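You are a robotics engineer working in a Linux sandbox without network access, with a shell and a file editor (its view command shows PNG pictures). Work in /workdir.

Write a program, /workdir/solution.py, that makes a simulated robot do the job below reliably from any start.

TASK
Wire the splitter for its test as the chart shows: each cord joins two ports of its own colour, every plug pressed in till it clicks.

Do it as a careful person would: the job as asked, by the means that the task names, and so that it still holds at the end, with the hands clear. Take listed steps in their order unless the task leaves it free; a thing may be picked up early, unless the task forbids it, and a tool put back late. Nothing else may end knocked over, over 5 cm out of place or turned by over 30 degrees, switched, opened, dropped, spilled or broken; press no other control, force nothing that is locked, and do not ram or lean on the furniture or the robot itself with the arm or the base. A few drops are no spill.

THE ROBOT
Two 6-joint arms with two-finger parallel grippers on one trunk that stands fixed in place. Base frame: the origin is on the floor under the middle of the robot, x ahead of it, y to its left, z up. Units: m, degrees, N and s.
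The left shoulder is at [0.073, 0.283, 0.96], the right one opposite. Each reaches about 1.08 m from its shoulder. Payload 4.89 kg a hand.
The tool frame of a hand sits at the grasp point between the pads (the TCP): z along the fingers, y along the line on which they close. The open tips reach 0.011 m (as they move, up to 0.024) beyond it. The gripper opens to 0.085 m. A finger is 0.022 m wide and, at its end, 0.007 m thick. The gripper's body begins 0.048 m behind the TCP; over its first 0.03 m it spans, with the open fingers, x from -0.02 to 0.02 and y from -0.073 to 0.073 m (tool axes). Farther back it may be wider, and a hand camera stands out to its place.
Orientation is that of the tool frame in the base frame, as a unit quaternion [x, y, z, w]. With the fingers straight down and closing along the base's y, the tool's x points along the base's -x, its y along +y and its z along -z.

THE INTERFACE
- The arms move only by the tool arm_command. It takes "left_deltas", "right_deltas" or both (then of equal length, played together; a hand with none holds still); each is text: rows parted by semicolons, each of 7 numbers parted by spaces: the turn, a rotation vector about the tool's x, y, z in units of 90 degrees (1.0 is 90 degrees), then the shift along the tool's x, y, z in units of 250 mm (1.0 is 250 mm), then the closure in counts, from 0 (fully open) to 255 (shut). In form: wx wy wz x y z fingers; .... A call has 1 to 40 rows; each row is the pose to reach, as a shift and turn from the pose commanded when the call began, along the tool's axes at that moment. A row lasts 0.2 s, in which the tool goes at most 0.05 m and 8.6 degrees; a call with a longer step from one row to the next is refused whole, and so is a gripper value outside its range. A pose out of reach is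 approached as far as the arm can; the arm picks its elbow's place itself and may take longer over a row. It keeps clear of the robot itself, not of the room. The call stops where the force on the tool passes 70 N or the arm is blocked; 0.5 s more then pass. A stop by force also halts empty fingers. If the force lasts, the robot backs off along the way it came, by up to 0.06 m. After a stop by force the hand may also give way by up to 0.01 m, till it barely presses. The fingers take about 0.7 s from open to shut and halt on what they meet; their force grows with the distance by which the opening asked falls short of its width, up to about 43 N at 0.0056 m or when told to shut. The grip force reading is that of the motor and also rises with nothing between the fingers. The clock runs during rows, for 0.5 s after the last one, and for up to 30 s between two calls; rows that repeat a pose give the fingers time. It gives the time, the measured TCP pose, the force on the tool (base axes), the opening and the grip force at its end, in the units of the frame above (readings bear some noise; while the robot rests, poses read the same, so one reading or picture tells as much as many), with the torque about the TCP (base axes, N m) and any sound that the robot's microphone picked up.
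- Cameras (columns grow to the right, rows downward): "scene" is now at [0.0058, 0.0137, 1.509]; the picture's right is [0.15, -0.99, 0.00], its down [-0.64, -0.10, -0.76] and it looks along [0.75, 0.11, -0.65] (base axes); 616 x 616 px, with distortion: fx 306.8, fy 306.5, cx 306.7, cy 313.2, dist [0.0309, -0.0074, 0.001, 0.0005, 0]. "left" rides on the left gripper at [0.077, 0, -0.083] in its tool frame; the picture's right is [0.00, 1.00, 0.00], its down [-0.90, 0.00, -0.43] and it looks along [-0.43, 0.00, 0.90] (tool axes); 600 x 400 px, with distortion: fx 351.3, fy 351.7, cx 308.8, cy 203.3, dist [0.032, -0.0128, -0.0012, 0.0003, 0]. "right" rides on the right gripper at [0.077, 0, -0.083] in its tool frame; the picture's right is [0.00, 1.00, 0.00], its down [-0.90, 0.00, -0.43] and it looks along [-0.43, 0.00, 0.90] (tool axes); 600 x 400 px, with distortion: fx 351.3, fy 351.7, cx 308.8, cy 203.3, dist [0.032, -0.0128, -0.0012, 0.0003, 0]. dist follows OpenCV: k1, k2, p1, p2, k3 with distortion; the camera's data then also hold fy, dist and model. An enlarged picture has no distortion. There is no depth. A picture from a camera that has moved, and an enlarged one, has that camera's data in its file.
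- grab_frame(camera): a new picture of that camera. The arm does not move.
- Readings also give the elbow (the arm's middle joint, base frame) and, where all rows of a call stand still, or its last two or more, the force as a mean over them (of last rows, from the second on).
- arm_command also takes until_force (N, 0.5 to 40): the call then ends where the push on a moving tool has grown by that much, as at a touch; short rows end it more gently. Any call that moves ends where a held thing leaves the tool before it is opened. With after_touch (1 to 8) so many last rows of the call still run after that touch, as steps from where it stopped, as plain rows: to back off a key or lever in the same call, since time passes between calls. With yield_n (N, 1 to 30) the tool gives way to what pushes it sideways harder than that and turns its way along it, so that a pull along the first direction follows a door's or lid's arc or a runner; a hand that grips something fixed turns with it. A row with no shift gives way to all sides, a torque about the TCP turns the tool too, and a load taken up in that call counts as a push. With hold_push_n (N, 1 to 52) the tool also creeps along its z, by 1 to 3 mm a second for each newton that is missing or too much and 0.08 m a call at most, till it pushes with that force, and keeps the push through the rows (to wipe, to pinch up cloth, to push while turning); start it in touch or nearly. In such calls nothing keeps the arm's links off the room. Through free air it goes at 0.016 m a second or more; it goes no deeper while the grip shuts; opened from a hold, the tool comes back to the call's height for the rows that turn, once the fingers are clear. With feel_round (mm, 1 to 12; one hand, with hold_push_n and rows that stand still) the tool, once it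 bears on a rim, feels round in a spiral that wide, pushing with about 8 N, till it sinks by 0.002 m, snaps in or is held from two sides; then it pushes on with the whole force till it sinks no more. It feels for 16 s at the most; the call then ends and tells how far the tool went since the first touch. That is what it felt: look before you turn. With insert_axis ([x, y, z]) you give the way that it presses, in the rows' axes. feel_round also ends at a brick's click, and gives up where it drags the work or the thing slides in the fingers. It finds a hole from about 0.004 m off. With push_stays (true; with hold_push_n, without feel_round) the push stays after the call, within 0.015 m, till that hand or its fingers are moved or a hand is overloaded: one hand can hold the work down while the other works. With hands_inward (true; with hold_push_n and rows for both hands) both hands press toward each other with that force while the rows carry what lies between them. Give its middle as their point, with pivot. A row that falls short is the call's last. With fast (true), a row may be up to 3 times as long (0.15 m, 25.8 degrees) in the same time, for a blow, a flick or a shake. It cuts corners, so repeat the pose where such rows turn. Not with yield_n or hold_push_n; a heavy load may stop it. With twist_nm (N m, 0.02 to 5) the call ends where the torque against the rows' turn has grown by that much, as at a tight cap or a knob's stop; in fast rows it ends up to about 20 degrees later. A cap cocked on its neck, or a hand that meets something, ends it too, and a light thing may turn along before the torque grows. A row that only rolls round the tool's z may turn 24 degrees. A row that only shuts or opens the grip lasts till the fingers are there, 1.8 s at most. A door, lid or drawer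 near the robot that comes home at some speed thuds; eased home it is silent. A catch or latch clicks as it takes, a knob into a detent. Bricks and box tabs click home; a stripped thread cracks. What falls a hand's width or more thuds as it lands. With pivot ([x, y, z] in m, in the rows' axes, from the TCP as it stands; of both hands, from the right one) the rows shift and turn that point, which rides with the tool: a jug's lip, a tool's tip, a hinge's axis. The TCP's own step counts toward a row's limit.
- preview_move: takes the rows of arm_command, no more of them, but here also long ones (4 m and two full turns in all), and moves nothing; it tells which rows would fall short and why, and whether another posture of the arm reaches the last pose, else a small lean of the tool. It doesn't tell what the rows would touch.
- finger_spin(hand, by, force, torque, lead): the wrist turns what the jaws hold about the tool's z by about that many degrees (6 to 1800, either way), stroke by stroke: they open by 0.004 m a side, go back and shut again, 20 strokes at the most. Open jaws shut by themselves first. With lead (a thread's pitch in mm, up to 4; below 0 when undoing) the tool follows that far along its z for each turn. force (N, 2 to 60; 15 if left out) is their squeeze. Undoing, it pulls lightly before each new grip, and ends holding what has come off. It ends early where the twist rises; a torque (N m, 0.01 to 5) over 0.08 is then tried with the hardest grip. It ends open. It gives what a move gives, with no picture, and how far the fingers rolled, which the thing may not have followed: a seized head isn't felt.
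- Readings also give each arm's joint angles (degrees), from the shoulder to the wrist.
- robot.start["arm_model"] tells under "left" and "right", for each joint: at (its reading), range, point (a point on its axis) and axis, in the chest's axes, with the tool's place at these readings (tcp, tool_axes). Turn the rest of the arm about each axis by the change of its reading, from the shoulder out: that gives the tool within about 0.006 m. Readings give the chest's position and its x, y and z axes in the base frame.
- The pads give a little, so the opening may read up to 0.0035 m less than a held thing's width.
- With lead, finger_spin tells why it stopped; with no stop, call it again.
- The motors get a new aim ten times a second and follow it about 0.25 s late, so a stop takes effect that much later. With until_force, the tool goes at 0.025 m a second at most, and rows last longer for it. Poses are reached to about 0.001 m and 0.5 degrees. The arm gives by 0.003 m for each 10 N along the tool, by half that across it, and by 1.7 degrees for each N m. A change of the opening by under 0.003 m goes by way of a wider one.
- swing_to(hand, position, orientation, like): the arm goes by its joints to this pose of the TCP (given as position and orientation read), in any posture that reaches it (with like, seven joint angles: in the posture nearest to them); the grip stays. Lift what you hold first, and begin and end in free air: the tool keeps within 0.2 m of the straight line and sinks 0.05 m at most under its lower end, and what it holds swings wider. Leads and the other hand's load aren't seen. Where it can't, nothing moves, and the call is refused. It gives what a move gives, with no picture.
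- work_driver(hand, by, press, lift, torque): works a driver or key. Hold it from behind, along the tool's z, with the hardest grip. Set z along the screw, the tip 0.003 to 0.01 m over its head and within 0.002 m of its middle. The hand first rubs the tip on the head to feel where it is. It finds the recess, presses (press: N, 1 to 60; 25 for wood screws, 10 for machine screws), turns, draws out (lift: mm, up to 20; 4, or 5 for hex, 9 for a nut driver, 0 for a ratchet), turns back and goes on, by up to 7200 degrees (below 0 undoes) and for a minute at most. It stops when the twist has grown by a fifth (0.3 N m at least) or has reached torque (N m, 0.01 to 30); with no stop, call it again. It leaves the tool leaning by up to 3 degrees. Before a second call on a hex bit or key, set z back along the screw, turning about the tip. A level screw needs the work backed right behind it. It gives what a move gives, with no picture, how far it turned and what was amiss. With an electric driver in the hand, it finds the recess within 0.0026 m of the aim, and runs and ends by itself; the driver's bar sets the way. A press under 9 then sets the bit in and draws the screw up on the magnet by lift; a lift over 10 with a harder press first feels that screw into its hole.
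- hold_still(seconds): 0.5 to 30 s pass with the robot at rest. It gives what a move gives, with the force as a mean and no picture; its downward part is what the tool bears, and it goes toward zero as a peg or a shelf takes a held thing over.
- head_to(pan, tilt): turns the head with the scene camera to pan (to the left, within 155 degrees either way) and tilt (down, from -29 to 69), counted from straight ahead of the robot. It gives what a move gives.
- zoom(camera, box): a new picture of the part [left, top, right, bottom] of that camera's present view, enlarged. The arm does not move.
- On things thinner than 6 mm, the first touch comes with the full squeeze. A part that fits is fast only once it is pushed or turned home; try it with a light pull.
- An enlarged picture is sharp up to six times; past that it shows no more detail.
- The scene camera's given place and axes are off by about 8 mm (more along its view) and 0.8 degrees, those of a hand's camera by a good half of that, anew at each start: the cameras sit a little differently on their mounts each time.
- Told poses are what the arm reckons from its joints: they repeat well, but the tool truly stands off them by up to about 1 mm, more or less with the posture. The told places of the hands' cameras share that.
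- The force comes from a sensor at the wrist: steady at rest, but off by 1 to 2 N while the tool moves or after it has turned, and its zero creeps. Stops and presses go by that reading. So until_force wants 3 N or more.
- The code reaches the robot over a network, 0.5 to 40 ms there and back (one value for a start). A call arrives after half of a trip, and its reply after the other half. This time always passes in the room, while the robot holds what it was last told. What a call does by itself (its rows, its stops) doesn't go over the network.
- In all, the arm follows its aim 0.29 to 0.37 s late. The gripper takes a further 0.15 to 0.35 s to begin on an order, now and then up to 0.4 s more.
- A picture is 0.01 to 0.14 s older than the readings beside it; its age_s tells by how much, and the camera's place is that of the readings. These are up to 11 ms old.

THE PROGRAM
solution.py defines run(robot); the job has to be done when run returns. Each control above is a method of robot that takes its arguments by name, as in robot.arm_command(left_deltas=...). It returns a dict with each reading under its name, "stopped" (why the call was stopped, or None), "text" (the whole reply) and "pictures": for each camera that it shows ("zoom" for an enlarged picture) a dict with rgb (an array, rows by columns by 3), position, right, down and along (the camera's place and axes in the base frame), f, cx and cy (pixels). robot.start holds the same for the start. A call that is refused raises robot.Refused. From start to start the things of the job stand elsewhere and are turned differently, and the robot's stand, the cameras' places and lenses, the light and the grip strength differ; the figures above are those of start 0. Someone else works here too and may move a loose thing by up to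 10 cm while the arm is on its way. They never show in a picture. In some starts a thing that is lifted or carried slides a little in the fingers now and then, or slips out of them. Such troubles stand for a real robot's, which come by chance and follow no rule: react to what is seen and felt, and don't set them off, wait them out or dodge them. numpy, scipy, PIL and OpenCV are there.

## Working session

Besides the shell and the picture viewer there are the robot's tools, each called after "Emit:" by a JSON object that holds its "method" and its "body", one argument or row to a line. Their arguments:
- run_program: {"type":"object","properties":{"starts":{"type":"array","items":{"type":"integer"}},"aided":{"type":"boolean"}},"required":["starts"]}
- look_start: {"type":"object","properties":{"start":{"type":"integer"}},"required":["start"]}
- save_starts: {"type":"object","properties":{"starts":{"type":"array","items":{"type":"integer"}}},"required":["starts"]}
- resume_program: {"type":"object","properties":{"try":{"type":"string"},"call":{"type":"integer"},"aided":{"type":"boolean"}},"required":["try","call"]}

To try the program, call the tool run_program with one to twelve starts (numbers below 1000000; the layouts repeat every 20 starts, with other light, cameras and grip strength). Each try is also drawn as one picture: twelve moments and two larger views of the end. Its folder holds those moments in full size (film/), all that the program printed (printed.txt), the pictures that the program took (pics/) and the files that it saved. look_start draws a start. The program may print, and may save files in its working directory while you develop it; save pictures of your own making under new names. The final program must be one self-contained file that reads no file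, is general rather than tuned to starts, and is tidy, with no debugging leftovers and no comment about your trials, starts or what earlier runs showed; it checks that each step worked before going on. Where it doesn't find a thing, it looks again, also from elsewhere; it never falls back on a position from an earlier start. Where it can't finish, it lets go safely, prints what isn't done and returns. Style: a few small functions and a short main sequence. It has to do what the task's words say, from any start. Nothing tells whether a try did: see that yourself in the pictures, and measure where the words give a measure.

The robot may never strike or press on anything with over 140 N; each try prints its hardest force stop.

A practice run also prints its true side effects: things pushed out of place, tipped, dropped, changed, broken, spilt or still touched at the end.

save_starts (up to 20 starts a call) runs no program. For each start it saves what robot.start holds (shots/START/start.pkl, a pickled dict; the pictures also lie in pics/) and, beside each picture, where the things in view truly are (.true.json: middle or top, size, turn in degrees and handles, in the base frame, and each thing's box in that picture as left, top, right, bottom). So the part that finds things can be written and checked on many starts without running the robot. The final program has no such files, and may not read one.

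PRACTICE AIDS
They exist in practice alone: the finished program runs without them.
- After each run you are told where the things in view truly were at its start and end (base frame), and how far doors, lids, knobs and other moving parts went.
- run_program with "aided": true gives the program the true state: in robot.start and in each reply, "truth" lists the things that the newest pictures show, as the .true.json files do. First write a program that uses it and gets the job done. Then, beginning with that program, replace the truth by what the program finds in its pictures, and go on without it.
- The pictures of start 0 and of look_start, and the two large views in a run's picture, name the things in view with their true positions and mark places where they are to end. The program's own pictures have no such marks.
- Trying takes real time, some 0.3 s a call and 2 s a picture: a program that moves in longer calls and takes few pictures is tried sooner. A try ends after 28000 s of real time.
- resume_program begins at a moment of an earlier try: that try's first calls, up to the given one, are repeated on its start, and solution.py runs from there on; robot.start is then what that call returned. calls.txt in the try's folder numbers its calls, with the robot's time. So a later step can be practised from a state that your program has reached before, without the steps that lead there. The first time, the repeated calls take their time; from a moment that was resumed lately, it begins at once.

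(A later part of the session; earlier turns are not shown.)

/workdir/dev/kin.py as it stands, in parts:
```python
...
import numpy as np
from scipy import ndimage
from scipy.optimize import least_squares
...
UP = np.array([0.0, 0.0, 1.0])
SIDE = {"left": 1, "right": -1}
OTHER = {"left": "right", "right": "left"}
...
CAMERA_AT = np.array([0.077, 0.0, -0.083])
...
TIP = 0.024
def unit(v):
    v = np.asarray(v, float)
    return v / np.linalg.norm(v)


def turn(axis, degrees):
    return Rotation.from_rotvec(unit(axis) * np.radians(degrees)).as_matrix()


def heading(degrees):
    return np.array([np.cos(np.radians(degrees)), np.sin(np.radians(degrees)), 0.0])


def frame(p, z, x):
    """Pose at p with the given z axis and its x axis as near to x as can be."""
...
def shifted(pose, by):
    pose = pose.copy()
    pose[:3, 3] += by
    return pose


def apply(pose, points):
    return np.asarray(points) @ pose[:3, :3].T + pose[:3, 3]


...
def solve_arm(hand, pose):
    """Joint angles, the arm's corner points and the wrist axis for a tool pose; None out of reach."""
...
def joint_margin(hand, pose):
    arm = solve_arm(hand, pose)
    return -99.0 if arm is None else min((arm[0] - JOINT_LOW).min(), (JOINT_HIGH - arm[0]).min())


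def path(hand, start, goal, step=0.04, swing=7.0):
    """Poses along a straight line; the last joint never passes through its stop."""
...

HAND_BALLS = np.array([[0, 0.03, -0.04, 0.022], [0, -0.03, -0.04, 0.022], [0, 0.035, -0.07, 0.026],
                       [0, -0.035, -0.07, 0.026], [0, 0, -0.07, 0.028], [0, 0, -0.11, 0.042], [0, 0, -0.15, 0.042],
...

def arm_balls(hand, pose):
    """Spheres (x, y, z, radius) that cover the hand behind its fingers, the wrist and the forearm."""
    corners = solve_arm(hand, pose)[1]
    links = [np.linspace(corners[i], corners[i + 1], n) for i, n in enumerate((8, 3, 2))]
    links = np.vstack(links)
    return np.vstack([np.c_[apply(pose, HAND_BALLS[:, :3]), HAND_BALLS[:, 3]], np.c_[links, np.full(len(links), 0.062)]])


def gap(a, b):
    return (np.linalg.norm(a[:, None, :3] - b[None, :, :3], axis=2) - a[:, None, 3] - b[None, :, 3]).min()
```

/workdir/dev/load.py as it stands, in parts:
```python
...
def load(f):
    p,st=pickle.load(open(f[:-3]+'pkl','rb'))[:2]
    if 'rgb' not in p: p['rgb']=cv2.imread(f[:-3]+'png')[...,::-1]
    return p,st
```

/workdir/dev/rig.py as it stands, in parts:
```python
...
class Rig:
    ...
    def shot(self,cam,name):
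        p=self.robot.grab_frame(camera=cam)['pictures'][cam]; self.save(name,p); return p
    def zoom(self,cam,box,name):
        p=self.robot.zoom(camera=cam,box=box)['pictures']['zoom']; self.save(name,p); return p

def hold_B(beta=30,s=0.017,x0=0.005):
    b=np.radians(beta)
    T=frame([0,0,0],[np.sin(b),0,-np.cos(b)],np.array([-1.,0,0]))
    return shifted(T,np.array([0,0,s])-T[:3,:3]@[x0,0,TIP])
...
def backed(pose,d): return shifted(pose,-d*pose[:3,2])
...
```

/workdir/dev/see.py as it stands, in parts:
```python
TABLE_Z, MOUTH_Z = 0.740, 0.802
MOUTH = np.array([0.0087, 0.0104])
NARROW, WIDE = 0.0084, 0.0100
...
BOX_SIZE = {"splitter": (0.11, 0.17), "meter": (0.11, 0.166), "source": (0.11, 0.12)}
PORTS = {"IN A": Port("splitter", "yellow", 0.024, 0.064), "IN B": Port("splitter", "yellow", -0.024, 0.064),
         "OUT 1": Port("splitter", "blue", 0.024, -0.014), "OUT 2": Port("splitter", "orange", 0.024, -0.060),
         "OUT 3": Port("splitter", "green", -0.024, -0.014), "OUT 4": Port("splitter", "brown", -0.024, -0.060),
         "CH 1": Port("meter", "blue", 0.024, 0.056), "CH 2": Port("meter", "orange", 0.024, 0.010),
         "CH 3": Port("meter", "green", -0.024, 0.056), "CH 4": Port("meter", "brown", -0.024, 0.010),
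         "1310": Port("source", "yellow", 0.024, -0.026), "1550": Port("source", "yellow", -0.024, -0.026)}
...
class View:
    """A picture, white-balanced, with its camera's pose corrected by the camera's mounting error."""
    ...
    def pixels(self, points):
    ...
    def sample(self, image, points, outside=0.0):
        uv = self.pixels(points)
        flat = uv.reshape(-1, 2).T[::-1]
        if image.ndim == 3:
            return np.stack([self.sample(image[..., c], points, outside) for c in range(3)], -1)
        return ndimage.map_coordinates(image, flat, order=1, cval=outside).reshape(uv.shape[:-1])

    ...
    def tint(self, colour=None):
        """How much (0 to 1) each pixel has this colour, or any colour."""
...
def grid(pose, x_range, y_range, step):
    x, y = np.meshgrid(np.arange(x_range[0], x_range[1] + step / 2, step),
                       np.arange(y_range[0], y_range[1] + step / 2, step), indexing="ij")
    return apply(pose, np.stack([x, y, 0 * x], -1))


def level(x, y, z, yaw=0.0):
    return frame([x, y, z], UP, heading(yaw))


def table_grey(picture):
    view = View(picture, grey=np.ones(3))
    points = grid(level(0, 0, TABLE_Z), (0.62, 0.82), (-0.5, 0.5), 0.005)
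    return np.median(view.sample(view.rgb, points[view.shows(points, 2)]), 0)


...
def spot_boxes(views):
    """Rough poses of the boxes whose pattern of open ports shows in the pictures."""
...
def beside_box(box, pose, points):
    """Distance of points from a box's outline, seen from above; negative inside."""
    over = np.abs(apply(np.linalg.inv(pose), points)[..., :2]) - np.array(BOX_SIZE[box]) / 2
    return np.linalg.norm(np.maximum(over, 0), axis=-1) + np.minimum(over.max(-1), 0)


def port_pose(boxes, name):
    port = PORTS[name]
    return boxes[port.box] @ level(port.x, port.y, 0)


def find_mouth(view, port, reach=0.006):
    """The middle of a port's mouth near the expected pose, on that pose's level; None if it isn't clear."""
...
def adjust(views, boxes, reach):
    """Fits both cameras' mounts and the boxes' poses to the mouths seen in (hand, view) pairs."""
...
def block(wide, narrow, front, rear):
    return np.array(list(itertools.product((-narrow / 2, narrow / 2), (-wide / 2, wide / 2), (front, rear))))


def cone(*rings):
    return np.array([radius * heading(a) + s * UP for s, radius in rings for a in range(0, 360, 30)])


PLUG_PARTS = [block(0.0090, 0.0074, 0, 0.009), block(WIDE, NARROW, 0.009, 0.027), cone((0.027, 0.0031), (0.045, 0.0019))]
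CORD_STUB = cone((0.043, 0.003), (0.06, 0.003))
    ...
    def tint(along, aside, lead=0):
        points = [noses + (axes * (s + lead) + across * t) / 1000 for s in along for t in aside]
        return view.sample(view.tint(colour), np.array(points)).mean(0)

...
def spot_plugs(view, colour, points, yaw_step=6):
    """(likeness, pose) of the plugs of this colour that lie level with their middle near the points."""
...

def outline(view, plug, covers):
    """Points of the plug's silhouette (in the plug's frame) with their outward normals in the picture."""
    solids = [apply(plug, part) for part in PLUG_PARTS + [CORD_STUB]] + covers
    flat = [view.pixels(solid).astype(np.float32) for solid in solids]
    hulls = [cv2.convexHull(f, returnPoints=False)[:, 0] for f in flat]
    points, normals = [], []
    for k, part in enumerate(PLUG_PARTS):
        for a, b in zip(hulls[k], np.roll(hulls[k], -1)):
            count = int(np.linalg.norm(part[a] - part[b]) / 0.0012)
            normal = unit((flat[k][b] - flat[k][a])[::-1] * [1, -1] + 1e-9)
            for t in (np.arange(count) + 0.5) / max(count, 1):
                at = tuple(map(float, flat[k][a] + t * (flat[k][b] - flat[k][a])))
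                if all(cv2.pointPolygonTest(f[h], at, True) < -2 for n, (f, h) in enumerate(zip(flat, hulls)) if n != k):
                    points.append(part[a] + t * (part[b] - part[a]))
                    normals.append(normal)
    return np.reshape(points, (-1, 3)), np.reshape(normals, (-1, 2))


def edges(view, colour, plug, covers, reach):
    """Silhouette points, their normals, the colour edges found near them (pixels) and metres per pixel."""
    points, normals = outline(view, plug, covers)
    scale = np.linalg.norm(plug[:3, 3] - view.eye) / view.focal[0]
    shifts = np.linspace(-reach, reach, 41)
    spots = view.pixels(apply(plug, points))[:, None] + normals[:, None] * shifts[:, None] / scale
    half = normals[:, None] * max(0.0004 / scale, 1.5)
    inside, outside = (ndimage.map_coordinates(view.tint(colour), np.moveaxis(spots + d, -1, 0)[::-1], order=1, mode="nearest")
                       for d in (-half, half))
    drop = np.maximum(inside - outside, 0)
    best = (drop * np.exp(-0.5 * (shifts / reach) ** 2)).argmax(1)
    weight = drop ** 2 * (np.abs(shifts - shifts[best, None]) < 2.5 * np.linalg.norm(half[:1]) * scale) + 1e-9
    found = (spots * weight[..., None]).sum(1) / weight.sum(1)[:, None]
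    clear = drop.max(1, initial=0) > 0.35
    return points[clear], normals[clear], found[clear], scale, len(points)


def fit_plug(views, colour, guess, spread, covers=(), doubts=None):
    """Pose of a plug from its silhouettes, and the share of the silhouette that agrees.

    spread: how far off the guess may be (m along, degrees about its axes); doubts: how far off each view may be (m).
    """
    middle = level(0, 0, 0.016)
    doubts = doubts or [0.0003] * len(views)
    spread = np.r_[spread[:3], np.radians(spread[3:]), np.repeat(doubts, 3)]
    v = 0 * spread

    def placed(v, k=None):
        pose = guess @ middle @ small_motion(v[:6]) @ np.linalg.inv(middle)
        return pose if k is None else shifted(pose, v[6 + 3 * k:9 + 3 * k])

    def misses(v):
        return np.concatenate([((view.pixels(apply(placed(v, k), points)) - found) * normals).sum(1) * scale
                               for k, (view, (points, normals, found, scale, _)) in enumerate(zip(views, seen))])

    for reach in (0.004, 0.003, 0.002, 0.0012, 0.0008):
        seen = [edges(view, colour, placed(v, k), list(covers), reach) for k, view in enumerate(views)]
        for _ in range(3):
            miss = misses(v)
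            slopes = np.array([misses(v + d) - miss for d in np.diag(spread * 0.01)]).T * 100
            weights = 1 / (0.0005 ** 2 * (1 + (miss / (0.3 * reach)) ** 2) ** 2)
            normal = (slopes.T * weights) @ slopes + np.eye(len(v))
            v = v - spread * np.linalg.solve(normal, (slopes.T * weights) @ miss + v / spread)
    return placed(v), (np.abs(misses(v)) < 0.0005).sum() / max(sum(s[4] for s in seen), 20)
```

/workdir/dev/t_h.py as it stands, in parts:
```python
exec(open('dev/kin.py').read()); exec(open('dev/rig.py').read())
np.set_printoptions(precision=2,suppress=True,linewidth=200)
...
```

View /tmp/m.png

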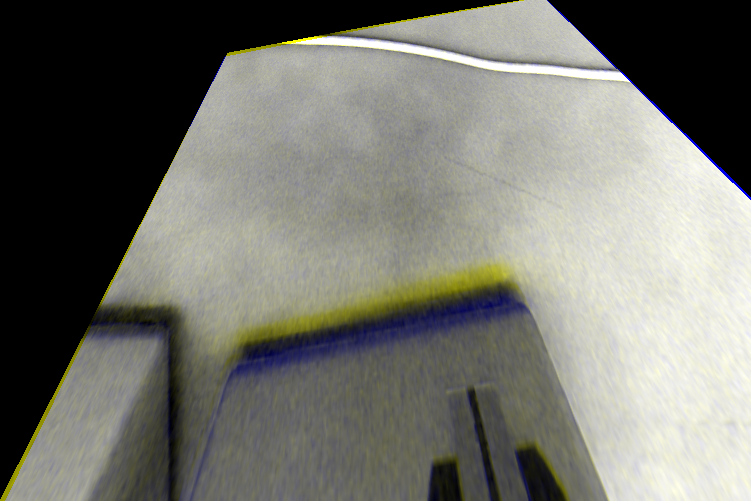

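```bash
cd /workdir
python3 - <<'EOF'
import re
s=open('dev/kin.py').read()
a=s.index('HAND_BALLS ='); b=s.index('def arm_balls')
s=s[:a]+'''HAND_BALLS = np.array([[x, side * y, z, r] for side in (1, -1) for x, y, z, r in (
    (0, 0.009, 0.013, 0.011), (0, 0.011, -0.008, 0.012), (0, 0.027, -0.032, 0.014), (0, 0.041, -0.052, 0.014),
    (0, 0.053, -0.072, 0.014), (0, 0.02, -0.08, 0.025))] + [
    (0, 0, -0.12, 0.042), (0, 0, -0.16, 0.04), (0, 0, -0.2, 0.045), (0, 0, -0.25, 0.06),
    (-0.042, 0, -0.105, 0.026), (0.08, 0, -0.101, 0.023), (0.052, 0, -0.117, 0.018)])


'''+s[b:]
s=s.replace('Spheres (x, y, z, radius) that cover the hand behind its fingers, the wrist and the forearm.','Spheres (x, y, z, radius) that cover the hand, the wrist and the forearm; the first four are the fingers.')
s=s.replace('''    (0, 0.009, 0.013, 0.011),''','''    (0, 0.009, 0.013, 0.011),''').replace('for side in (1, -1) for x, y, z, r in (','for x, y, z, r in (').replace('(0, 0.02, -0.08, 0.025))] + [','(0, 0.02, -0.08, 0.025)) for side in (1, -1)] + [')
s=s.replace('''def apply(pose''','''def backed(pose, distance):
    return shifted(pose, -distance * pose[:3, 2])


def swung(pose, point, axis, degrees):
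    """The pose turned about an axis through a point."""
    motion = np.eye(4)
    motion[:3, :3] = turn(axis, degrees)
    return shifted(motion @ shifted(pose, -point), point)


def apply(pose''')
s=s.replace('from scipy import ndimage','from numpy.linalg import inv, norm\nfrom scipy import ndimage').replace('np.linalg.norm','norm').replace('np.linalg.inv','inv')
open('dev/kin.py','w').write(s)
s=open('dev/see.py').read()
s=s.replace('np.linalg.norm','norm').replace('np.linalg.inv','inv')
s=s.replace('[block(0.0090, 0.0074, 0, 0.009), block(WIDE, NARROW, 0.009, 0.027), cone((0.027, 0.0031), (0.045, 0.0019))]','[block(0.0091, 0.0074, 0, 0.0093), block(WIDE, NARROW, 0.0093, 0.0268), cone((0.0268, 0.0034), (0.0445, 0.002))]')
s=s.replace('def outline(view, plug, covers):','def outline(view, plug):').replace(' + [CORD_STUB]] + covers',' + [CORD_STUB]]').replace('plug, covers, reach','plug, reach').replace('outline(view, plug, covers)','outline(view, plug)')
s=s.replace('spread, covers=(), doubts=None','spread').replace('placed(v, k), list(covers), reach','placed(v, k), reach')
s=s.replace('''    doubts = doubts or [0.0003] * len(views)
''','').replace('np.repeat(doubts, 3)','np.full(3 * len(views), 0.0003)').replace('; doubts: how far off each view may be (m)','')
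s=re.sub(r"    print\('adjust'.*\n",'',s)
open('dev/see.py','w').write(s)
EOF
cat > dev/job.py <<'EOF'
CHART = [("1310", "IN A"), ("CH 1", "OUT 1"), ("CH 2", "OUT 2"), ("CH 4", "OUT 4"), ("CH 3", "OUT 3"), ("1550", "IN B")]
AJAR, OPEN, SHUT = 198, 170, 255
SEAT_DEPTH = 0.0112
FLIP = np.diag([-1.0, -1.0, 1.0, 1.0])
Grasp = namedtuple("Grasp", "cost hand pose")


class Trouble(Exception):
    """A step didn't work."""


def pointing_down(x, y, z):
    return frame([x, y, z], -UP, heading(180))


def looking(target, distance, yaw, pitch):
    """Tool pose whose camera looks at the target, leaning by pitch from the vertical."""
    along = np.sin(np.radians(pitch)) * heading(yaw) - np.cos(np.radians(pitch)) * UP
    pose = frame([0, 0, 0], turn(heading(yaw + 90), 25.5 - pitch) @ -UP, -heading(yaw))
    return shifted(pose, target - distance * along - pose[:3, :3] @ CAMERA_AT)


def parked(hand):
    return pointing_down(0.55, 0.40 * SIDE[hand], 1.0)


def lookouts(side):
    return [pointing_down(0.67, 0.19 * side, 1.0),
            looking(np.array([0.76, 0.08 * side, TABLE_Z]), 0.33, -30 * side, 35),
            looking(np.array([0.84, 0.2 * side, TABLE_Z]), 0.33, 0, 25),
            looking(np.array([0.72, 0.36 * side, TABLE_Z]), 0.33, 20 * side, 20)]


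class Cell:
    """The robot, with what has been learnt about its cameras and the work."""

    def __init__(self, robot):
        self.robot, self.state = robot, robot.start
        self.closure = dict.fromkeys(SIDE, AJAR)
        self.mounts = dict.fromkeys(SIDE, np.eye(4))
        self.lenses = {hand: (View(robot.start["pictures"][hand]), self.pose(hand)) for hand in SIDE}
        self.grey, self.boxes, self.seated, self.heard = {}, {}, set(), []

    def pose(self, hand):
        pose = np.eye(4)
        pose[:3, :3] = Rotation.from_quat(self.state[hand + "_orientation"]).as_matrix()
        pose[:3, 3] = self.state[hand + "_position"]
        return pose

    def rows(self, hand, poses):
        steps = inv(self.pose(hand)) @ np.array(poses)
        rows = np.c_[Rotation.from_matrix(steps[:, :3, :3]).as_rotvec(degrees=True) / 90, steps[:, :3, 3] / 0.25]
        return "; ".join(" ".join(f"{v:.5f}" for v in row) + f" {self.closure[hand]}" for row in rows)

    def play(self, routes, **options):
        """Plays each hand's poses; tells why it stopped early, if it did."""
        for first in range(0, max(map(len, routes.values())), 40):
            last = min(first + 40, max(map(len, routes.values())))
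            deltas = {hand + "_deltas": self.rows(hand, [route[min(k, len(route) - 1)] for k in range(first, last)])
                      for hand, route in routes.items()}
            self.state = self.robot.arm_command(**deltas, **options)
            self.heard.append(str(self.state.get("heard")))
            if self.state["stopped"]:
                return self.state["stopped"]
        return None

    def route(self, hand, goals, step):
        poses = [self.pose(hand)]
        for goal in goals:
            leg = path(hand, poses[-1], goal, step)
            if leg is None:
                raise Trouble(f"the {hand} hand has no way to its goal")
            poses += leg
        return poses[1:]

    def move(self, hand, *goals, other=None, step=0.04):
        """Moves a hand through the goals, and the other hand to its goal at the same time."""
        targets = {hand: goals} if other is None else {hand: goals, OTHER[hand]: [other]}
        stop = self.play({name: self.route(name, goals, step) for name, goals in targets.items()})
        if stop or norm(self.pose(hand)[:3, 3] - goals[-1][:3, 3]) > 0.006:
            raise Trouble(stop or f"the {hand} hand fell short of its goal")

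    def feel(self, hand, goal, force):
        """Moves slowly and stops at a touch; tells whether there was one."""
        return bool(self.play({hand: self.route(hand, [goal], 0.005)}, until_force=force))

    def fingers(self, hand, closure):
        self.closure[hand] = closure
        self.play({hand: [self.pose(hand)]})
        return self.state[hand + "_opening"]

    def picture(self, hand):
        picture = self.robot.grab_frame(camera=hand)["pictures"][hand]
        if hand not in self.grey:
            self.grey[hand] = table_grey(picture)
        return picture

    def view(self, hand, picture=None):
        picture = picture or self.picture(hand)
        return View(picture, self.mounts[hand], self.grey[hand])

    def close_up(self, hand, point, radius):
        """An enlarged view of the space within this radius of a point."""
        lens, tool = self.lenses[hand]
        point = apply(tool @ inv(self.pose(hand)), point)
        size = np.array(lens.rgb.shape[1::-1])
        half = np.clip(radius * lens.focal[0] / norm(point - lens.eye) / size[1], 1 / 12, 1 / 2) * size
        middle = np.clip(lens.pixels(point), half, size - half)
        box = [int(v) for v in np.r_[middle - half, middle + half]]
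        return self.view(hand, self.robot.zoom(camera=hand, box=box)["pictures"]["zoom"])


def find_boxes(cell):
    """Finds the three boxes from one viewpoint after another; gives the pictures."""
    pictures = []
    for y, distance, pitch in ((0.18, 0.33, 35), (0.24, 0.30, 45), (0.2, 0.38, 25)):
        poses = [looking(np.array([0.9, y * side, MOUTH_Z]), distance, 0, pitch) for side in SIDE.values()]
        cell.move("left", poses[0], other=poses[1])
        pictures += [(hand, cell.picture(hand)) for hand in SIDE]
        cell.boxes = spot_boxes([cell.view(*shot) for shot in pictures[-2:]])
        if len(cell.boxes) == len(BOX_SIZE):
            return pictures
    raise Trouble("the three boxes weren't found")


def calibrate(cell):
    """Measures the boxes and the cameras' mounts from the ports, seen from several sides."""
    cell.move("left", lookouts(1)[0], other=lookouts(-1)[0])
    for hand in SIDE:
        cell.picture(hand)
    pictures = find_boxes(cell)
    for hand, outer in (("left", "1310"), ("right", "CH 2")):
        cell.move(OTHER[hand], parked(OTHER[hand]))
        target = (cell.boxes["splitter"] + port_pose(cell.boxes, outer))[:3, 3] / 2
        target[1] = max(target[1] * SIDE[hand], 0.05) * SIDE[hand]
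        for yaw, pitch in ((45, 30), (25, 50), (0, 25), (-20, 52), (-45, 30), (-75, 35)):
            pose = looking(target, 0.23, yaw * SIDE[hand], pitch)
            if joint_margin(hand, pose) > 3:
                cell.move(hand, pose)
                pictures.append((hand, cell.picture(hand)))
    for reach in (0.012, 0.004, 0.002):
        cell.mounts, cell.boxes, seen = adjust([(shot[0], cell.view(*shot)) for shot in pictures], cell.boxes, reach)


def middle_of(plug):
    return apply(plug, [0, 0, 0.018])


def resting_places(cell, points):
    """The points, raised to the middle of a plug that lies there on the table or on a box."""
    outside = np.min([beside_box(box, pose, points) for box, pose in cell.boxes.items()], 0)
    points = points + np.where(outside < 0, BOX_TOP, TABLE_Z)[..., None] * UP + (WIDE / 2 - points[..., 2:]) * UP
    ports = np.array([port_pose(cell.boxes, name)[:2, 3] for name in PORTS])
    return points[(np.abs(outside) > 0.004) & (norm(points[..., None, :2] - ports, axis=-1).min(-1) > 0.014)]


def find_plugs(cell, colour, count):
    """(likeness, pose) of the loose plugs of a colour, best first; looks from elsewhere till there are enough."""
    points = resting_places(cell, grid(level(0, 0, 0), (0.56, 1.0), (-0.6, 0.6), 0.0015))
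    sightings = []
    for left, right, bar in zip(lookouts(1), lookouts(-1), (0.8, 0.75, 0.7, 0.55)):
        cell.move("left", left, other=right)
        for hand in SIDE:
            sightings += spot_plugs(cell.view(hand), colour, points)
        plugs = []
        for score, plug in sorted(sightings, key=lambda s: -s[0]):
            if score > bar and all(norm(middle_of(plug) - middle_of(p)) > 0.009 for _, p in plugs):
                plugs.append((score, plug))
        if len(plugs) >= count:
            break
    if not plugs:
        raise Trouble(f"no loose {colour} plug was found")
    return plugs[:count]


def best_fit(views, colour, guesses, spread):
    return max((fit_plug(views, colour, guess, np.array(spread)) for guess in guesses), key=lambda fit: fit[1])


def clearance(cell, balls):
    """Least distance of the spheres from the boxes, their ports and seated plugs, and the chart behind them."""
    above = np.maximum(balls[:, 2] - BOX_TOP, 0)
    boxes = min((np.hypot(np.maximum(beside_box(box, pose, balls[:, :3]), 0), above) - balls[:, 3]).min()
                for box, pose in cell.boxes.items())
    posts = [[*apply(port_pose(cell.boxes, name), height * UP), 0.008] for name in PORTS
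             for height in ((-0.006, 0.01, 0.025, 0.04) if name in cell.seated else (-0.006,))]
    chart = cell.boxes["splitter"][0, 3] + 0.075 + 0.15 * (balls[:, 2] - TABLE_Z) - balls[:, 0] - balls[:, 3]
    return min(boxes, gap(balls, np.array(posts)), chart.min())


def nose_grasp(cell, hand, plug, near=None):
    """The best grasp from above on a lying plug's nose, or None; near: a tool pose not to turn round from."""
    rear = unit(plug[:3, 2] * [1, 1, 0])
    floor = TABLE_Z if plug[2, 3] < BOX_TOP - 0.005 else BOX_TOP
    tip = np.r_[plug[:2, 3], floor]
    grasps = []
    for way, lean in itertools.product((-1, 1), (0, 5, -5, 10, -10, 15, -15)):
        pose = swung(frame(tip + TIP * UP, -UP, way * rear), tip, rear, lean)
        pose = shifted(pose, (0.0025 + 0.013 * abs(np.sin(np.radians(lean)))) * UP)
        margin = min(joint_margin(hand, pose), joint_margin(hand, shifted(pose, 0.12 * UP)))
        if margin > 2 and (near is None or near[:3, 0] @ pose[:3, 0] > 0):
            room = clearance(cell, arm_balls(hand, pose))
            if room > 0.001:
                grasps.append(Grasp(abs(lean) / 15 - min(margin, 15) / 30 - min(room, 0.006) * 150 + 0.1 * way, hand, pose))
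    return min(grasps, key=lambda grasp: grasp.cost, default=None)


def study_plug(cell, hand, colour, plug, views):
    """Adds a close view of a lying plug and measures the plug anew."""
    views.append(cell.close_up(hand, middle_of(plug), 0.04))
    around = grid(level(*middle_of(plug)), (-0.012, 0.012), (-0.012, 0.012), 0.001).reshape(-1, 3)
    guesses = [p for _, p in spot_plugs(views[-1], colour, around) if p[:3, 2] @ plug[:3, 2] > 0.7] + [plug]
    guesses += [swung(p, p[:3, 3], p[:3, 2], 90) for p in guesses]
    plug, share = best_fit(views, colour, guesses, [0.002, 0.002, 0.002, 6, 6, 4])
    if share < 0.45:
        raise Trouble(f"the {colour} plug isn't where it was seen")
    return plug


def pick_up(cell, grasp, colour, plug):
    """Takes a plug by its nose and lifts it; gives its pose in the tool's frame."""
    hand, views = grasp.hand, []
    cell.closure[hand] = AJAR
    cell.move(hand, shifted(grasp.pose, 0.14 * UP), shifted(grasp.pose, 0.08 * UP), other=parked(OTHER[hand]))
    for height in (0.03, 0.011):
        plug = study_plug(cell, hand, colour, plug, views)
        grasp = nose_grasp(cell, hand, plug, grasp.pose)
        if grasp is None:
            raise Trouble(f"the {colour} plug can't be grasped where it lies")
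        cell.move(hand, backed(grasp.pose, height), step=0.02)
    cell.feel(hand, grasp.pose, 4)
    if cell.pose(hand)[2, 3] > grasp.pose[2, 3] + 0.003:
        raise Trouble(f"something lies in the way to the {colour} plug")
    width = cell.fingers(hand, SHUT)
    if not 0.0068 < width < WIDE + 0.0007:
        raise Trouble(f"the fingers shut to {width * 1000:.1f} mm, not on the {colour} plug alone")
    seen = inv(cell.pose(hand)) @ plug
    held = frame(seen[:3, 3] * [1, 0, 1], seen[:3, 2] * [1, 0, 1], np.array([0.0, 1.0, 0.0]))
    cell.move(hand, backed(cell.pose(hand), 0.03), shifted(grasp.pose, 0.12 * UP), step=0.025)
    return held if width < 0.0087 else swung(held, held[:3, 3], held[:3, 2], 90)


def rear_hold(lean, s=0.017):
    """The tool's pose in a plug's frame when it holds the body across its wide side, leaning off the cord."""
    pose = frame([0, 0, 0], turn([0, 1, 0], -lean) @ -UP, heading(180))
    return shifted(pose, s * UP - pose[:3, :3] @ [0.005, 0, TIP])


def lean_for(cell, hand, name):
    """The least lean with which this hand reaches a port, or None."""
    for lean in (30, 36, 42):
        pose = port_pose(cell.boxes, name) @ rear_hold(lean)
        if min(joint_margin(hand, shifted(pose, rise * UP)) for rise in (-0.015, 0.1)) > 2:
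            return lean
    return None


def plan_handover(cell, giver, held, name):
    """The plug's pose at which the other hand can best take it for this port."""
    taker = OTHER[giver]
    hold = rear_hold(lean_for(cell, taker, name))
    port = port_pose(cell.boxes, name)
    now, goal = solve_arm(giver, cell.pose(giver))[0], solve_arm(taker, port @ hold)[0]
    spot = [0.72, np.clip((cell.pose(giver)[1, 3] + port[1, 3]) / 2, -0.14, 0.14), 0.90]
    plans = []
    for tilt, azimuth, roll in itertools.product((-20, 0, 20, 40), range(0, 360, 15), range(0, 360, 15)):
        rear = np.cos(np.radians(tilt)) * heading(azimuth) - np.sin(np.radians(tilt)) * UP
        plug = frame(spot, rear, turn(rear, roll) @ UP)
        if plug[2, 0] > 0.3 or rear[1] * SIDE[taker] < -0.3:
            continue
        for giving, taking in ((plug @ flip @ inv(held), plug @ hold) for flip in (np.eye(4), FLIP)):
            margin = min(joint_margin(giver, giving), joint_margin(taker, taking))
            if margin < 6 or min(joint_margin(giver, backed(giving, 0.08)), joint_margin(taker, backed(taking, 0.1))) < 3:
                continue
            a, b = arm_balls(giver, giving), arm_balls(taker, taking)
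            both = np.vstack([a, b])
            low = (both[:, 2] - both[:, 3] - np.interp(both[:, 0] + both[:, 3], [0.55, 0.6, 0.76, 0.84], [0.7, 0.79, 0.80, 0.88])).min()
            apart = gap(a[4:], b[4:])
            if apart > 0.012 and low > 0:
                travel = np.abs(solve_arm(giver, giving)[0] - now).sum() + np.abs(solve_arm(taker, taking)[0] - goal).sum()
                cost = travel / 300 + 2 * max(plug[2, 0], -0.5) + abs(plug[2, 1]) / 2 - min(margin, 20) / 20 - min(apart, 0.04) * 30
                plans.append((cost, giving, plug))
    if not plans:
        raise Trouble("no way to pass the plug from hand to hand")
    return min(plans, key=lambda plan: plan[0])[1:]


def pivoted(plug, axis):
    """Guesses at a plug that may have turned between the pads."""
    return [swung(plug, middle_of(plug), axis, degrees) for degrees in (0, 12, -12, 24, -24)]


def hand_over(cell, giver, colour, held, name):
    """Passes the plug to the other hand, which takes it from behind; gives its pose in that tool's frame."""
    taker = OTHER[giver]
    lean = lean_for(cell, taker, name)
    giving, plug = plan_handover(cell, giver, held, name)
    cell.move(giver, giving)
    cell.closure[taker] = OPEN
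    cell.move(taker, shifted(backed(plug @ rear_hold(lean), 0.1), 0.03 * UP), backed(plug @ rear_hold(lean), 0.045))
    giving = cell.pose(giver)
    views = [cell.close_up(taker, middle_of(plug), 0.035)]
    guesses = [swung(plug, apply(plug, 0.007 * UP), giving[:3, 1], degrees) for degrees in (0, 10, -10, 20, -20)]
    loose = np.abs(plug[:3, :3].T @ giving[:3, 1])
    plug, share = best_fit(views, colour, guesses, np.r_[0.002 - 0.0015 * loose, 1.5 + 5 * loose])
    if share < 0.35:
        raise Trouble(f"the {colour} plug isn't seen in the {giver} hand")
    covered = max(apply(inv(plug) @ giving, [[0.011, 0, TIP - 0.003], [-0.011, 0, TIP - 0.003]])[:, 2])
    taking = plug @ rear_hold(lean, np.clip(covered + 0.0055, 0.017, 0.022))
    cell.move(taker, backed(taking, 0.03), taking, step=0.015)
    width = cell.fingers(taker, SHUT)
    if abs(width - WIDE) > 0.0008:
        cell.fingers(taker, OPEN)
        cell.move(taker, backed(taking, 0.08))
        raise Trouble(f"the {taker} hand shut to {width * 1000:.1f} mm on the {colour} plug")
    cell.fingers(giver, OPEN)
    return inspect_hold(cell, taker, colour, plug)


def inspect_hold(cell, hand, colour, plug):
    """Backs the free hand off the plug and measures with both cameras how the plug sits in this hand."""
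    free = OTHER[hand]
    away = backed(cell.pose(free), 0.08)
    options = [swung(away, plug[:3, 3], plug[:3, 2], degrees) for degrees in (0, 30, -30, 60, -60)]
    options = [pose for pose in options if path(free, away, pose) and joint_margin(free, pose) > 2
               and pose[2, 2] < max(away[2, 2], 0) + 0.01]
    cell.move(free, away, max(options, key=lambda pose: min(abs(pose[:3, 2] @ plug[:3, 1]), 0.8)), step=0.03)
    views = [cell.close_up(name, middle_of(plug), 0.03) for name in SIDE]
    plug, share = best_fit(views, colour, pivoted(plug, plug[:3, 1])[:3], [0.002, 0.001, 0.002, 2, 6, 2])
    if share < 0.35:
        raise Trouble(f"the {colour} plug isn't seen in the {hand} hand")
    return inv(cell.pose(hand)) @ plug


def press_in(cell, hand, held, name):
    """Brings the held plug over its port and presses it in till it clicks."""
    colour, port = PORTS[name].colour, port_pose(cell.boxes, name)

    def above(height):
        return shifted(port @ inv(held), height * UP)

    cell.move(OTHER[hand], parked(OTHER[hand]))
    cell.move(hand, shifted(above(0.11), -0.05 * port[:3, 0]), above(0.07), above(0.022), step=0.03)
    for attempt in range(4):
        view = cell.close_up(hand, apply(port, 0.024 * UP), 0.04)
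        plug, share = best_fit([view], colour, pivoted(cell.pose(hand) @ held, port[:3, 1])[:3], [0.0007, 0.0005, 0.0015, 1, 3, 1])
        if share > 0.5:
            held = inv(cell.pose(hand)) @ plug
        mouth = find_mouth(view, port)
        if mouth is not None:
            port = shifted(port, mouth - port[:3, 3])
        cell.move(hand, above(0.004), step=0.01)
        cell.heard.clear()
        cell.play({hand: [cell.pose(hand)] * 3}, hold_push_n=20, feel_round=4, insert_axis=list(-cell.pose(hand)[2, :3]))
        if "snap" in " ".join(cell.heard):
            cell.fingers(hand, AJAR)
            cell.seated.add(name)
            cell.move(hand, backed(cell.pose(hand), 0.03), backed(cell.pose(hand), 0.09), step=0.02)
            return
        cell.move(hand, above(0.022), step=0.01)
    raise Trouble(f"the {colour} plug didn't click into {name}")


def height_in_port(cell, hand, name):
    """How far a plug stands above its seat in this port, or None if the port shows no plug."""
    seat = shifted(port_pose(cell.boxes, name), -SEAT_DEPTH * UP)
    view = cell.close_up(hand, apply(seat, 0.027 * UP), 0.03)
    plug, share = best_fit([view], PORTS[name].colour, [shifted(seat, rise * UP) for rise in (0, 0.004, 0.008)],
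                           [0.0004, 0.0007, 0.002, 2, 1, 1])
    return plug[2, 3] - seat[2, 3] if share > 0.3 else None


def free_spot(cell, hand, plug):
    """A pose on the table, clear of cords, where both hands reach a plug laid down by this hand."""
    view = cell.view(hand)
    rear = unit(plug[:3, 2] * [1, 1, 0])
    spots = []
    for point in grid(level(0, 0, TABLE_Z + WIDE / 2), (0.64, 0.78), (-0.2, 0.2), 0.01).reshape(-1, 3):
        spot = frame(point, rear, np.cross(UP, rear))
        patch = grid(frame(point, UP, rear), (-0.015, 0.035), (-0.02, 0.02), 0.002)
        if all(joint_margin(name, pointing_down(*point + 0.14 * UP) ) > -50 for name in SIDE) and abs(point[1]) + 1.15 * point[0] < 0.99:
            spots.append((20 * view.sample(view.tint(), patch, 1.0).mean() + norm(point - plug[:3, 3]), spot))
    return min(spots, key=lambda spot: spot[0])[1]


def lay_down(cell, hand, held):
    """Lays the held plug on a clear part of the table and lets go."""
    tool = cell.pose(hand)
    plug = tool @ held
    yaw = np.degrees(np.arctan2(tool[1, 0], tool[0, 0]))
    for turn_by in (0, 45, -45, 90, -90, 180):
        pose = frame([0.70, np.clip(plug[1, 3], -0.1, 0.1), 0.93], -UP, heading(yaw + turn_by))
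        if joint_margin(hand, pose) > 5:
            break
    cell.move(hand, pose)
    spot = free_spot(cell, hand, pose @ held)
    pose = shifted(pose, spot[:3, 3] - (pose @ held)[:3, 3])
    pose[2, 3] = TABLE_Z + TIP + 0.002
    cell.move(hand, shifted(pose, 0.08 * UP), shifted(pose, 0.025 * UP))
    cell.feel(hand, pose, 4)
    cell.fingers(hand, AJAR)
    cell.move(hand, shifted(cell.pose(hand), 0.15 * UP))


def choose_grasp(cell, plugs, name):
    """The best (grasp, plug): if it can, one from which the plug can be passed to a hand that reaches the port."""
    options = []
    for (score, plug), hand in itertools.product(plugs, SIDE):
        grasp, lean = nose_grasp(cell, hand, plug), lean_for(cell, OTHER[hand], name)
        if grasp:
            port = port_pose(cell.boxes, name)
            cost = grasp.cost - 4 * score + (4 if lean is None else lean / 12 - 2.5) + 0.5 * SIDE[hand] * plug[1, 2] + 3 * plug[0, 3]
            options.append((cost, grasp, plug))
    if not options:
        raise Trouble("neither hand can grasp the plug where it lies")
    return min(options, key=lambda option: option[0])[1:]


def yellow_cord(plugs, others):
    """Splits yellow plugs into those of the cord in work and the two of the other cord."""
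    def mismatch(pair):
        if others is None:
            rest = [p for p in plugs if all(p is not q for q in pair)]
            return sum(abs(norm(middle_of(a[1]) - middle_of(b[1])) - 0.04) + 0.05 * (1 - a[1][:3, 2] @ b[1][:3, 2])
                       for a, b in (pair, rest)) - 0.001 * pair[0][1][0, 3]
        return sum(np.log(0.004 + norm(middle_of(a[1]) - middle_of(b[1]))) for a, b in zip(pair, others))

    pair = min(itertools.permutations(plugs, 2), key=mismatch)
    return [p for p in plugs if all(p is not q for q in pair)], pair


def connect(cell, name):
    """Finds a plug for this port and seats it; tells whether it got that far."""
    colour = PORTS[name].colour
    count = sum(port.colour == colour and other not in cell.seated for other, port in PORTS.items())
    plugs = find_plugs(cell, colour, count)
    if count > 2:
        if len(plugs) < count:
            raise Trouble("not all yellow plugs were found")
        plugs, cell.spare = yellow_cord(plugs, cell.spare)
    grasp, plug = choose_grasp(cell, plugs, name)
    held = pick_up(cell, grasp, colour, plug)
    hand = OTHER[grasp.hand]
    if lean_for(cell, hand, name) is None:
        lay_down(cell, grasp.hand, held)
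        return
    press_in(cell, hand, hand_over(cell, grasp.hand, colour, held, name), name)
    height_in_port(cell, hand, name)
    cell.move(hand, shifted(cell.pose(hand), [-0.03, 0, 0.06]))


def let_go(cell):
    """Lays down whatever is held and takes both hands up."""
    for hand in sorted(SIDE, key=lambda name: cell.closure[name]):
        if cell.closure[hand] == SHUT and cell.state[hand + "_opening"] > 0.002 and cell.pose(hand)[2, 3] > 0.8:
            cell.move(hand, shifted(cell.pose(hand), 0.04 * UP))
            lay_down(cell, hand, frame([0, 0, TIP], UP, heading(0)) @ frame([0, 0, 0], heading(180), UP))
        cell.fingers(hand, AJAR if cell.closure[hand] == SHUT else cell.closure[hand])
        cell.move(hand, backed(cell.pose(hand), 0.05), shifted(backed(cell.pose(hand), 0.05), max(0, 0.95 - cell.pose(hand)[2, 3]) * UP), parked(hand))


def wire(cell, name):
    for _ in range(5):
        try:
            connect(cell, name)
        except Trouble as trouble:
            print(f"{name}: {trouble}")
            let_go(cell)
        if name in cell.seated:
            return


def run(robot):
    cell = Cell(robot)
    cell.spare = None
    calibrate(cell)
    for name in itertools.chain(*CHART):
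        wire(cell, name)
    let_go(cell)
    print("not done:", sorted(set(PORTS) - cell.seated))
EOF
sed -i 's/^TABLE_Z, MOUTH_Z = 0.740, 0.802/TABLE_Z, BOX_TOP, MOUTH_Z = 0.740, 0.790, 0.802/' dev/see.py
cat > dev/dbg.py <<'EOF'


# ---- development only ----
import pickle, time, sys, traceback, builtins, copy
np.set_printoptions(precision=4, suppress=True, linewidth=250)
class D: n=0; cell=None; t0=time.time(); calls=0; f=None; tag=''
def log(*a):
    if D.f is None: D.f=open('log.txt','w')
    D.f.write(f"[{D.calls} {D.cell.state['t'] if D.cell else 0:.0f}s] "+' '.join(str(x) for x in a)+'\n'); D.f.flush()
def mm(v): return '('+','.join(f'{x*1e3:.1f}' for x in v)+')'
def pz(T): return mm(T[:3,3])+' z'+str(T[:3,2].round(2))
class Spy:
    def __init__(s,r): s.r=r; s.start=r.start; s.Refused=r.Refused
    def __getattr__(s,k):
        f=getattr(s.r,k)
        def g(**kw):
            D.calls+=1; r=f(**kw)
            if k=='arm_command':
                if r['stopped'] or r.get('heard'): log('   cmd',[x for x in kw if 'deltas' in x],(r['stopped'] or '')[:130],'HEARD' if r.get('heard') else '',r.get('heard') or '',[l[-45:] for l in r['text'].split('\n') if 'first touch' in l] or '')
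            return r
        return g
_ci=Cell.__init__
def ci(self,robot): _ci(self,robot); D.cell=self
Cell.__init__=ci
_view=Cell.view
def view_(self,hand,picture=None):
    v=_view(self,hand,picture); return v
def store(hand,p,kind):
    name=f'{D.n:03d}_{D.tag}_{sys._getframe(3).f_code.co_name if kind=="z" else "f"}_{hand[0]}'.replace(' ',''); D.n+=1
    cv2.imwrite(name+'.jpg',p['rgb'][...,::-1],[cv2.IMWRITE_JPEG_QUALITY,97,cv2.IMWRITE_JPEG_SAMPLING_FACTOR,cv2.IMWRITE_JPEG_SAMPLING_FACTOR_444])
    c=D.cell; pickle.dump(({k:v for k,v in p.items() if k!='rgb'},{k:v for k,v in c.state.items() if k!='pictures'},dict(hand=hand,mounts=c.mounts,grey=c.grey,boxes=c.boxes,seated=set(c.seated))),open(name+'.pkl','wb'))
    p['name']=name; return name
_pic=Cell.picture
def pic(self,hand):
    p=_pic(self,hand); store(hand,p,'f'); return p
Cell.picture=pic
def view_(self,hand,picture=None):
    picture=picture or self.picture(hand)
    if 'name' not in picture: store(hand,picture,'z')
    v=_view(self,hand,picture); v.name=picture['name']; v.raw=picture['rgb']; return v
Cell.view=view_
def overlay(view,plug,text=''):
    im=getattr(view,'im',None)
    if im is None: im=view.im=np.clip(view.raw[...,::-1]*1.3,0,255).astype(np.uint8).copy()
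    for part in PLUG_PARTS:
        cv2.polylines(im,[cv2.convexHull((view.pixels(apply(plug,part))*16).astype(np.int32))],True,(255,255,255),1,cv2.LINE_AA,4)
    cv2.putText(im,text,tuple(int(v) for v in np.clip(view.pixels(plug[:3,3]),20,380)),0,.5,(255,0,255),1)
    cv2.imwrite('o'+view.name+'.jpg',im)
def wrap(name,show):
    f=globals()[name]
    def g(*a,**k):
        r=f(*a,**k)
        try: show(r,*a,**k)
        except Exception: log('dbg error',traceback.format_exc())
        return r
    globals()[name]=g
def s_fit(r,views,colour,guesses,*a):
    d=inv(guesses[0])@r[0]
    log('  fit',views[-1].name,f'{r[1]:.2f}',mm(d[:3,3]),Rotation.from_matrix(d[:3,:3]).as_rotvec(degrees=True).round(0),pz(r[0]))
    for v in views: v.im=None; overlay(v,r[0],f'{r[1]:.2f}')
wrap('best_fit',s_fit)
def s_spot(r,view,colour,*a):
    if '_f_' in view.name:
        for s,p in r: overlay(view,p,f'{s:.2f}')
wrap('spot_plugs',s_spot)
wrap('find_plugs',lambda r,*a:log(' plugs',[f'{s:.2f}'+mm(middle_of(p)) for s,p in r]))
wrap('adjust',lambda r,*a:log(' adjust',len(r[2]),{b:mm(T[:3,3])+f'{np.degrees(np.arctan2(T[1,0],T[0,0])):.1f}' for b,T in r[1].items()}))
wrap('choose_grasp',lambda r,*a:log(' grasp',r[0].hand,f'{r[0].cost:.2f}',pz(r[0].pose)))
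wrap('pick_up',lambda r,c,g,*a:log(' picked',c.state[g.hand+'_opening'],pz(r)))
wrap('plan_handover',lambda r,*a:log(' plan giver',pz(r[0]),'plug',pz(r[1]),'x',r[1][:3,0].round(2)))
wrap('inspect_hold',lambda r,c,h,*a:log(' hold',c.state[h+'_opening'],'tool in plug',pz(inv(r))))
wrap('height_in_port',lambda r,*a:log(' height',r if r is None else round(r*1e3,1)))
wrap('lay_down',lambda r,c,h,*a:log(' laid',pz(c.pose(h))))
def s_mouth(r,view,port,*a):
    if '_f_' not in view.name: log('  mouth',view.name,None if r is None else mm(r-port[:3,3]))
wrap('find_mouth',s_mouth)
_connect=connect
def connect(cell,name,*a,**k):
    D.tag=name; log('=====',name,f'real {time.time()-D.t0:.0f}')
    pickle.dump({k:v for k,v in cell.__dict__.items() if k not in('robot','state','lenses')},open(f'state_{D.calls}.pkl','wb'))
    return _connect(cell,name,*a,**k)
def print(*a):
    log('!!',*a)
    if 'done' in str(a[0]): builtins.print(*a)
_run=run
def run(robot):
    import os
    if RESUME:
        st=pickle.load(open(RESUME,'rb')); D.calls=int(RESUME.split('_')[-1][:-4])
        first=pickle.load(open(RESUME.rsplit('/',1)[0]+'/first.pkl','rb'))
        spy=Spy(robot); now=spy.start; spy.start=first
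        def ci2(self,robot): ci(self,robot); self.__dict__.update(st); self.state=now
        Cell.__init__=ci2; globals()['calibrate']=lambda cell:None
    else:
        spy=Spy(robot); first=robot.start
    pickle.dump(first,open('first.pkl','wb'))
    if ONLY: CHART[:]=[CHART[k] for k in ONLY]
    try: _run(spy)
    except Exception:
        log(traceback.format_exc()); builtins.print(traceback.format_exc()[-400:])
    D.tag='end'; v=View(first['pictures']['scene'])
    p=robot.zoom(camera='scene',box=[int(x) for x in np.r_[v.pixels([0.8,D.cell.boxes['splitter'][1,3]*0.7,0.78])-[115,77],v.pixels([0.8,D.cell.boxes['splitter'][1,3]*0.7,0.78])+[115,77]]])['pictures']['zoom']
    cv2.imwrite('end.jpg',p['rgb'][...,::-1]); log(f'real {time.time()-D.t0:.0f}')
EOF
cat > dev/build.sh <<'EOF'
#!/bin/bash
# usage: build.sh final | [ONLY-list] [RESUME-state]
cd /workdir
{ cat dev/kin.py; echo; echo; cat dev/see.py; echo; echo; cat dev/job.py
if [ "$1" != final ]; then echo "ONLY=[$1]; RESUME='$2'"; cat dev/dbg.py; fi; } > solution.py
python3 -c "import ast;ast.parse(open('solution.py').read())" && wc -l solution.py
EOF
chmod +x dev/build.sh; dev/build.sh 0
cat > /tmp/t.py <<'EOF'
exec(open('solution.py').read())
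for s in (1,-1):
    print([round(joint_margin('left' if s>0 else 'right',p)) for p in lookouts(s)])
print([round(gap(arm_balls('left',a),arm_balls('right',b)),3) for a,b in zip(lookouts(1),lookouts(-1))])
print(rear_hold(30)); exec(open('dev/rig.py').read()); print(hold_B(30))
for y, distance, pitch in ((0.18, 0.33, 35), (0.24, 0.30, 45), (0.2, 0.38, 25)): print(joint_margin('left',looking(np.array([0.9, y, MOUTH_Z]), distance, 0, pitch)))
EOF
cd /tmp; cp /workdir/solution.py . ; mkdir -p dev; cp /workdir/dev/rig.py dev/; python3 t.py
```

```text
1042 solution.py
```

```bash
cd /tmp; cat log.txt; wc -l /workdir/dev/{kin,see,job}.py
```

```text
[0 0s] !! [68, 62, 55, 67]
[0 0s] !! [68, 62, 55, 67]
[0 0s] !! [np.float64(0.246), np.float64(0.152), np.float64(0.266), np.float64(0.561)]
[0 0s] !! [[-0.866   0.      0.5    -0.0077]
 [ 0.      1.      0.     -0.    ]
 [-0.5     0.     -0.866   0.0403]
 [ 0.      0.      0.      1.    ]]
[0 0s] !! [[-0.866   0.      0.5    -0.0077]
 [ 0.      1.      0.      0.    ]
 [-0.5     0.     -0.866   0.0403]
 [ 0.      0.      0.      1.    ]]
[0 0s] !! 54.56825130773743
[0 0s] !! 66.6540593129024
[0 0s] !! 30.84231783187542
  140 /workdir/dev/kin.py
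  314 /workdir/dev/see.py
  480 /workdir/dev/job.py
  934 total
```

Emit:
{"method": "run_program", "body": {
  "starts": [0]
}}

```text
start 0: the program ran to its end; ended at 153 s after 91 calls; force stops 0; side effects: none; picture: runs/011_start0/film.png
truly, at the start (base frame, m): yellow test cord middle [0.611, 0.271, 0.742]; yellow test plug middle [0.632, 0.144, 0.745], turned 164.0 degrees; yellow test plug middle [0.666, 0.155, 0.745], turned 172.0 degrees; yellow test cord middle [0.72, 0.355, 0.743]; yellow test plug middle [0.684, 0.235, 0.745], turned -89.0 degrees; yellow test plug middle [0.726, 0.224, 0.745], turned -97.0 degrees; blue test cord middle [0.775, -0.036, 0.742]; blue test plug middle [0.776, 0.093, 0.745], turned 127.0 degrees; blue test plug middle [0.811, 0.087, 0.745], turned 143.0 degrees; orange test cord middle [0.658, -0.159, 0.742]; orange test plug middle [0.647, -0.031, 0.745], turned 88.0 degrees; orange test plug middle [0.683, -0.033, 0.745], turned 80.0 degrees; green test cord middle [0.742, -0.103, 0.742]; green test plug middle [0.748, 0.025, 0.745], turned 78.0 degrees; green test plug middle [0.783, 0.018, 0.745], turned 79.0 degrees; brown test cord middle [0.708, 0.276, 0.742]
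truly, at the end (base frame, m): yellow test cord middle [0.857, 0.264, 0.802]; yellow test plug middle [0.919, 0.294, 0.814], turned -75.0 degrees; yellow test plug middle [0.918, 0.199, 0.814], turned 90.0 degrees; yellow test cord middle [0.72, 0.355, 0.743]; yellow test plug middle [0.684, 0.235, 0.745], turned -92.0 degrees; yellow test plug middle [0.726, 0.224, 0.745], turned -99.0 degrees; blue test cord middle [0.775, -0.036, 0.742]; blue test plug middle [0.776, 0.093, 0.745], turned 127.0 degrees; blue test plug middle [0.811, 0.087, 0.745], turned 143.0 degrees; orange test cord middle [0.658, -0.159, 0.742]; orange test plug middle [0.647, -0.031, 0.745], turned 88.0 degrees; orange test plug middle [0.683, -0.033, 0.745], turned 80.0 degrees; green test cord middle [0.742, -0.103, 0.742]; green test plug middle [0.748, 0.025, 0.745], turned 78.0 degrees; green test plug middle [0.783, 0.018, 0.745], turned 79.0 degrees; brown test cord middle [0.708, 0.276, 0.742]
not done: ['1550', 'CH 1', 'CH 2', 'CH 3', 'CH 4', 'IN B', 'OUT 1', 'OUT 2', 'OUT 3', 'OUT 4']
```

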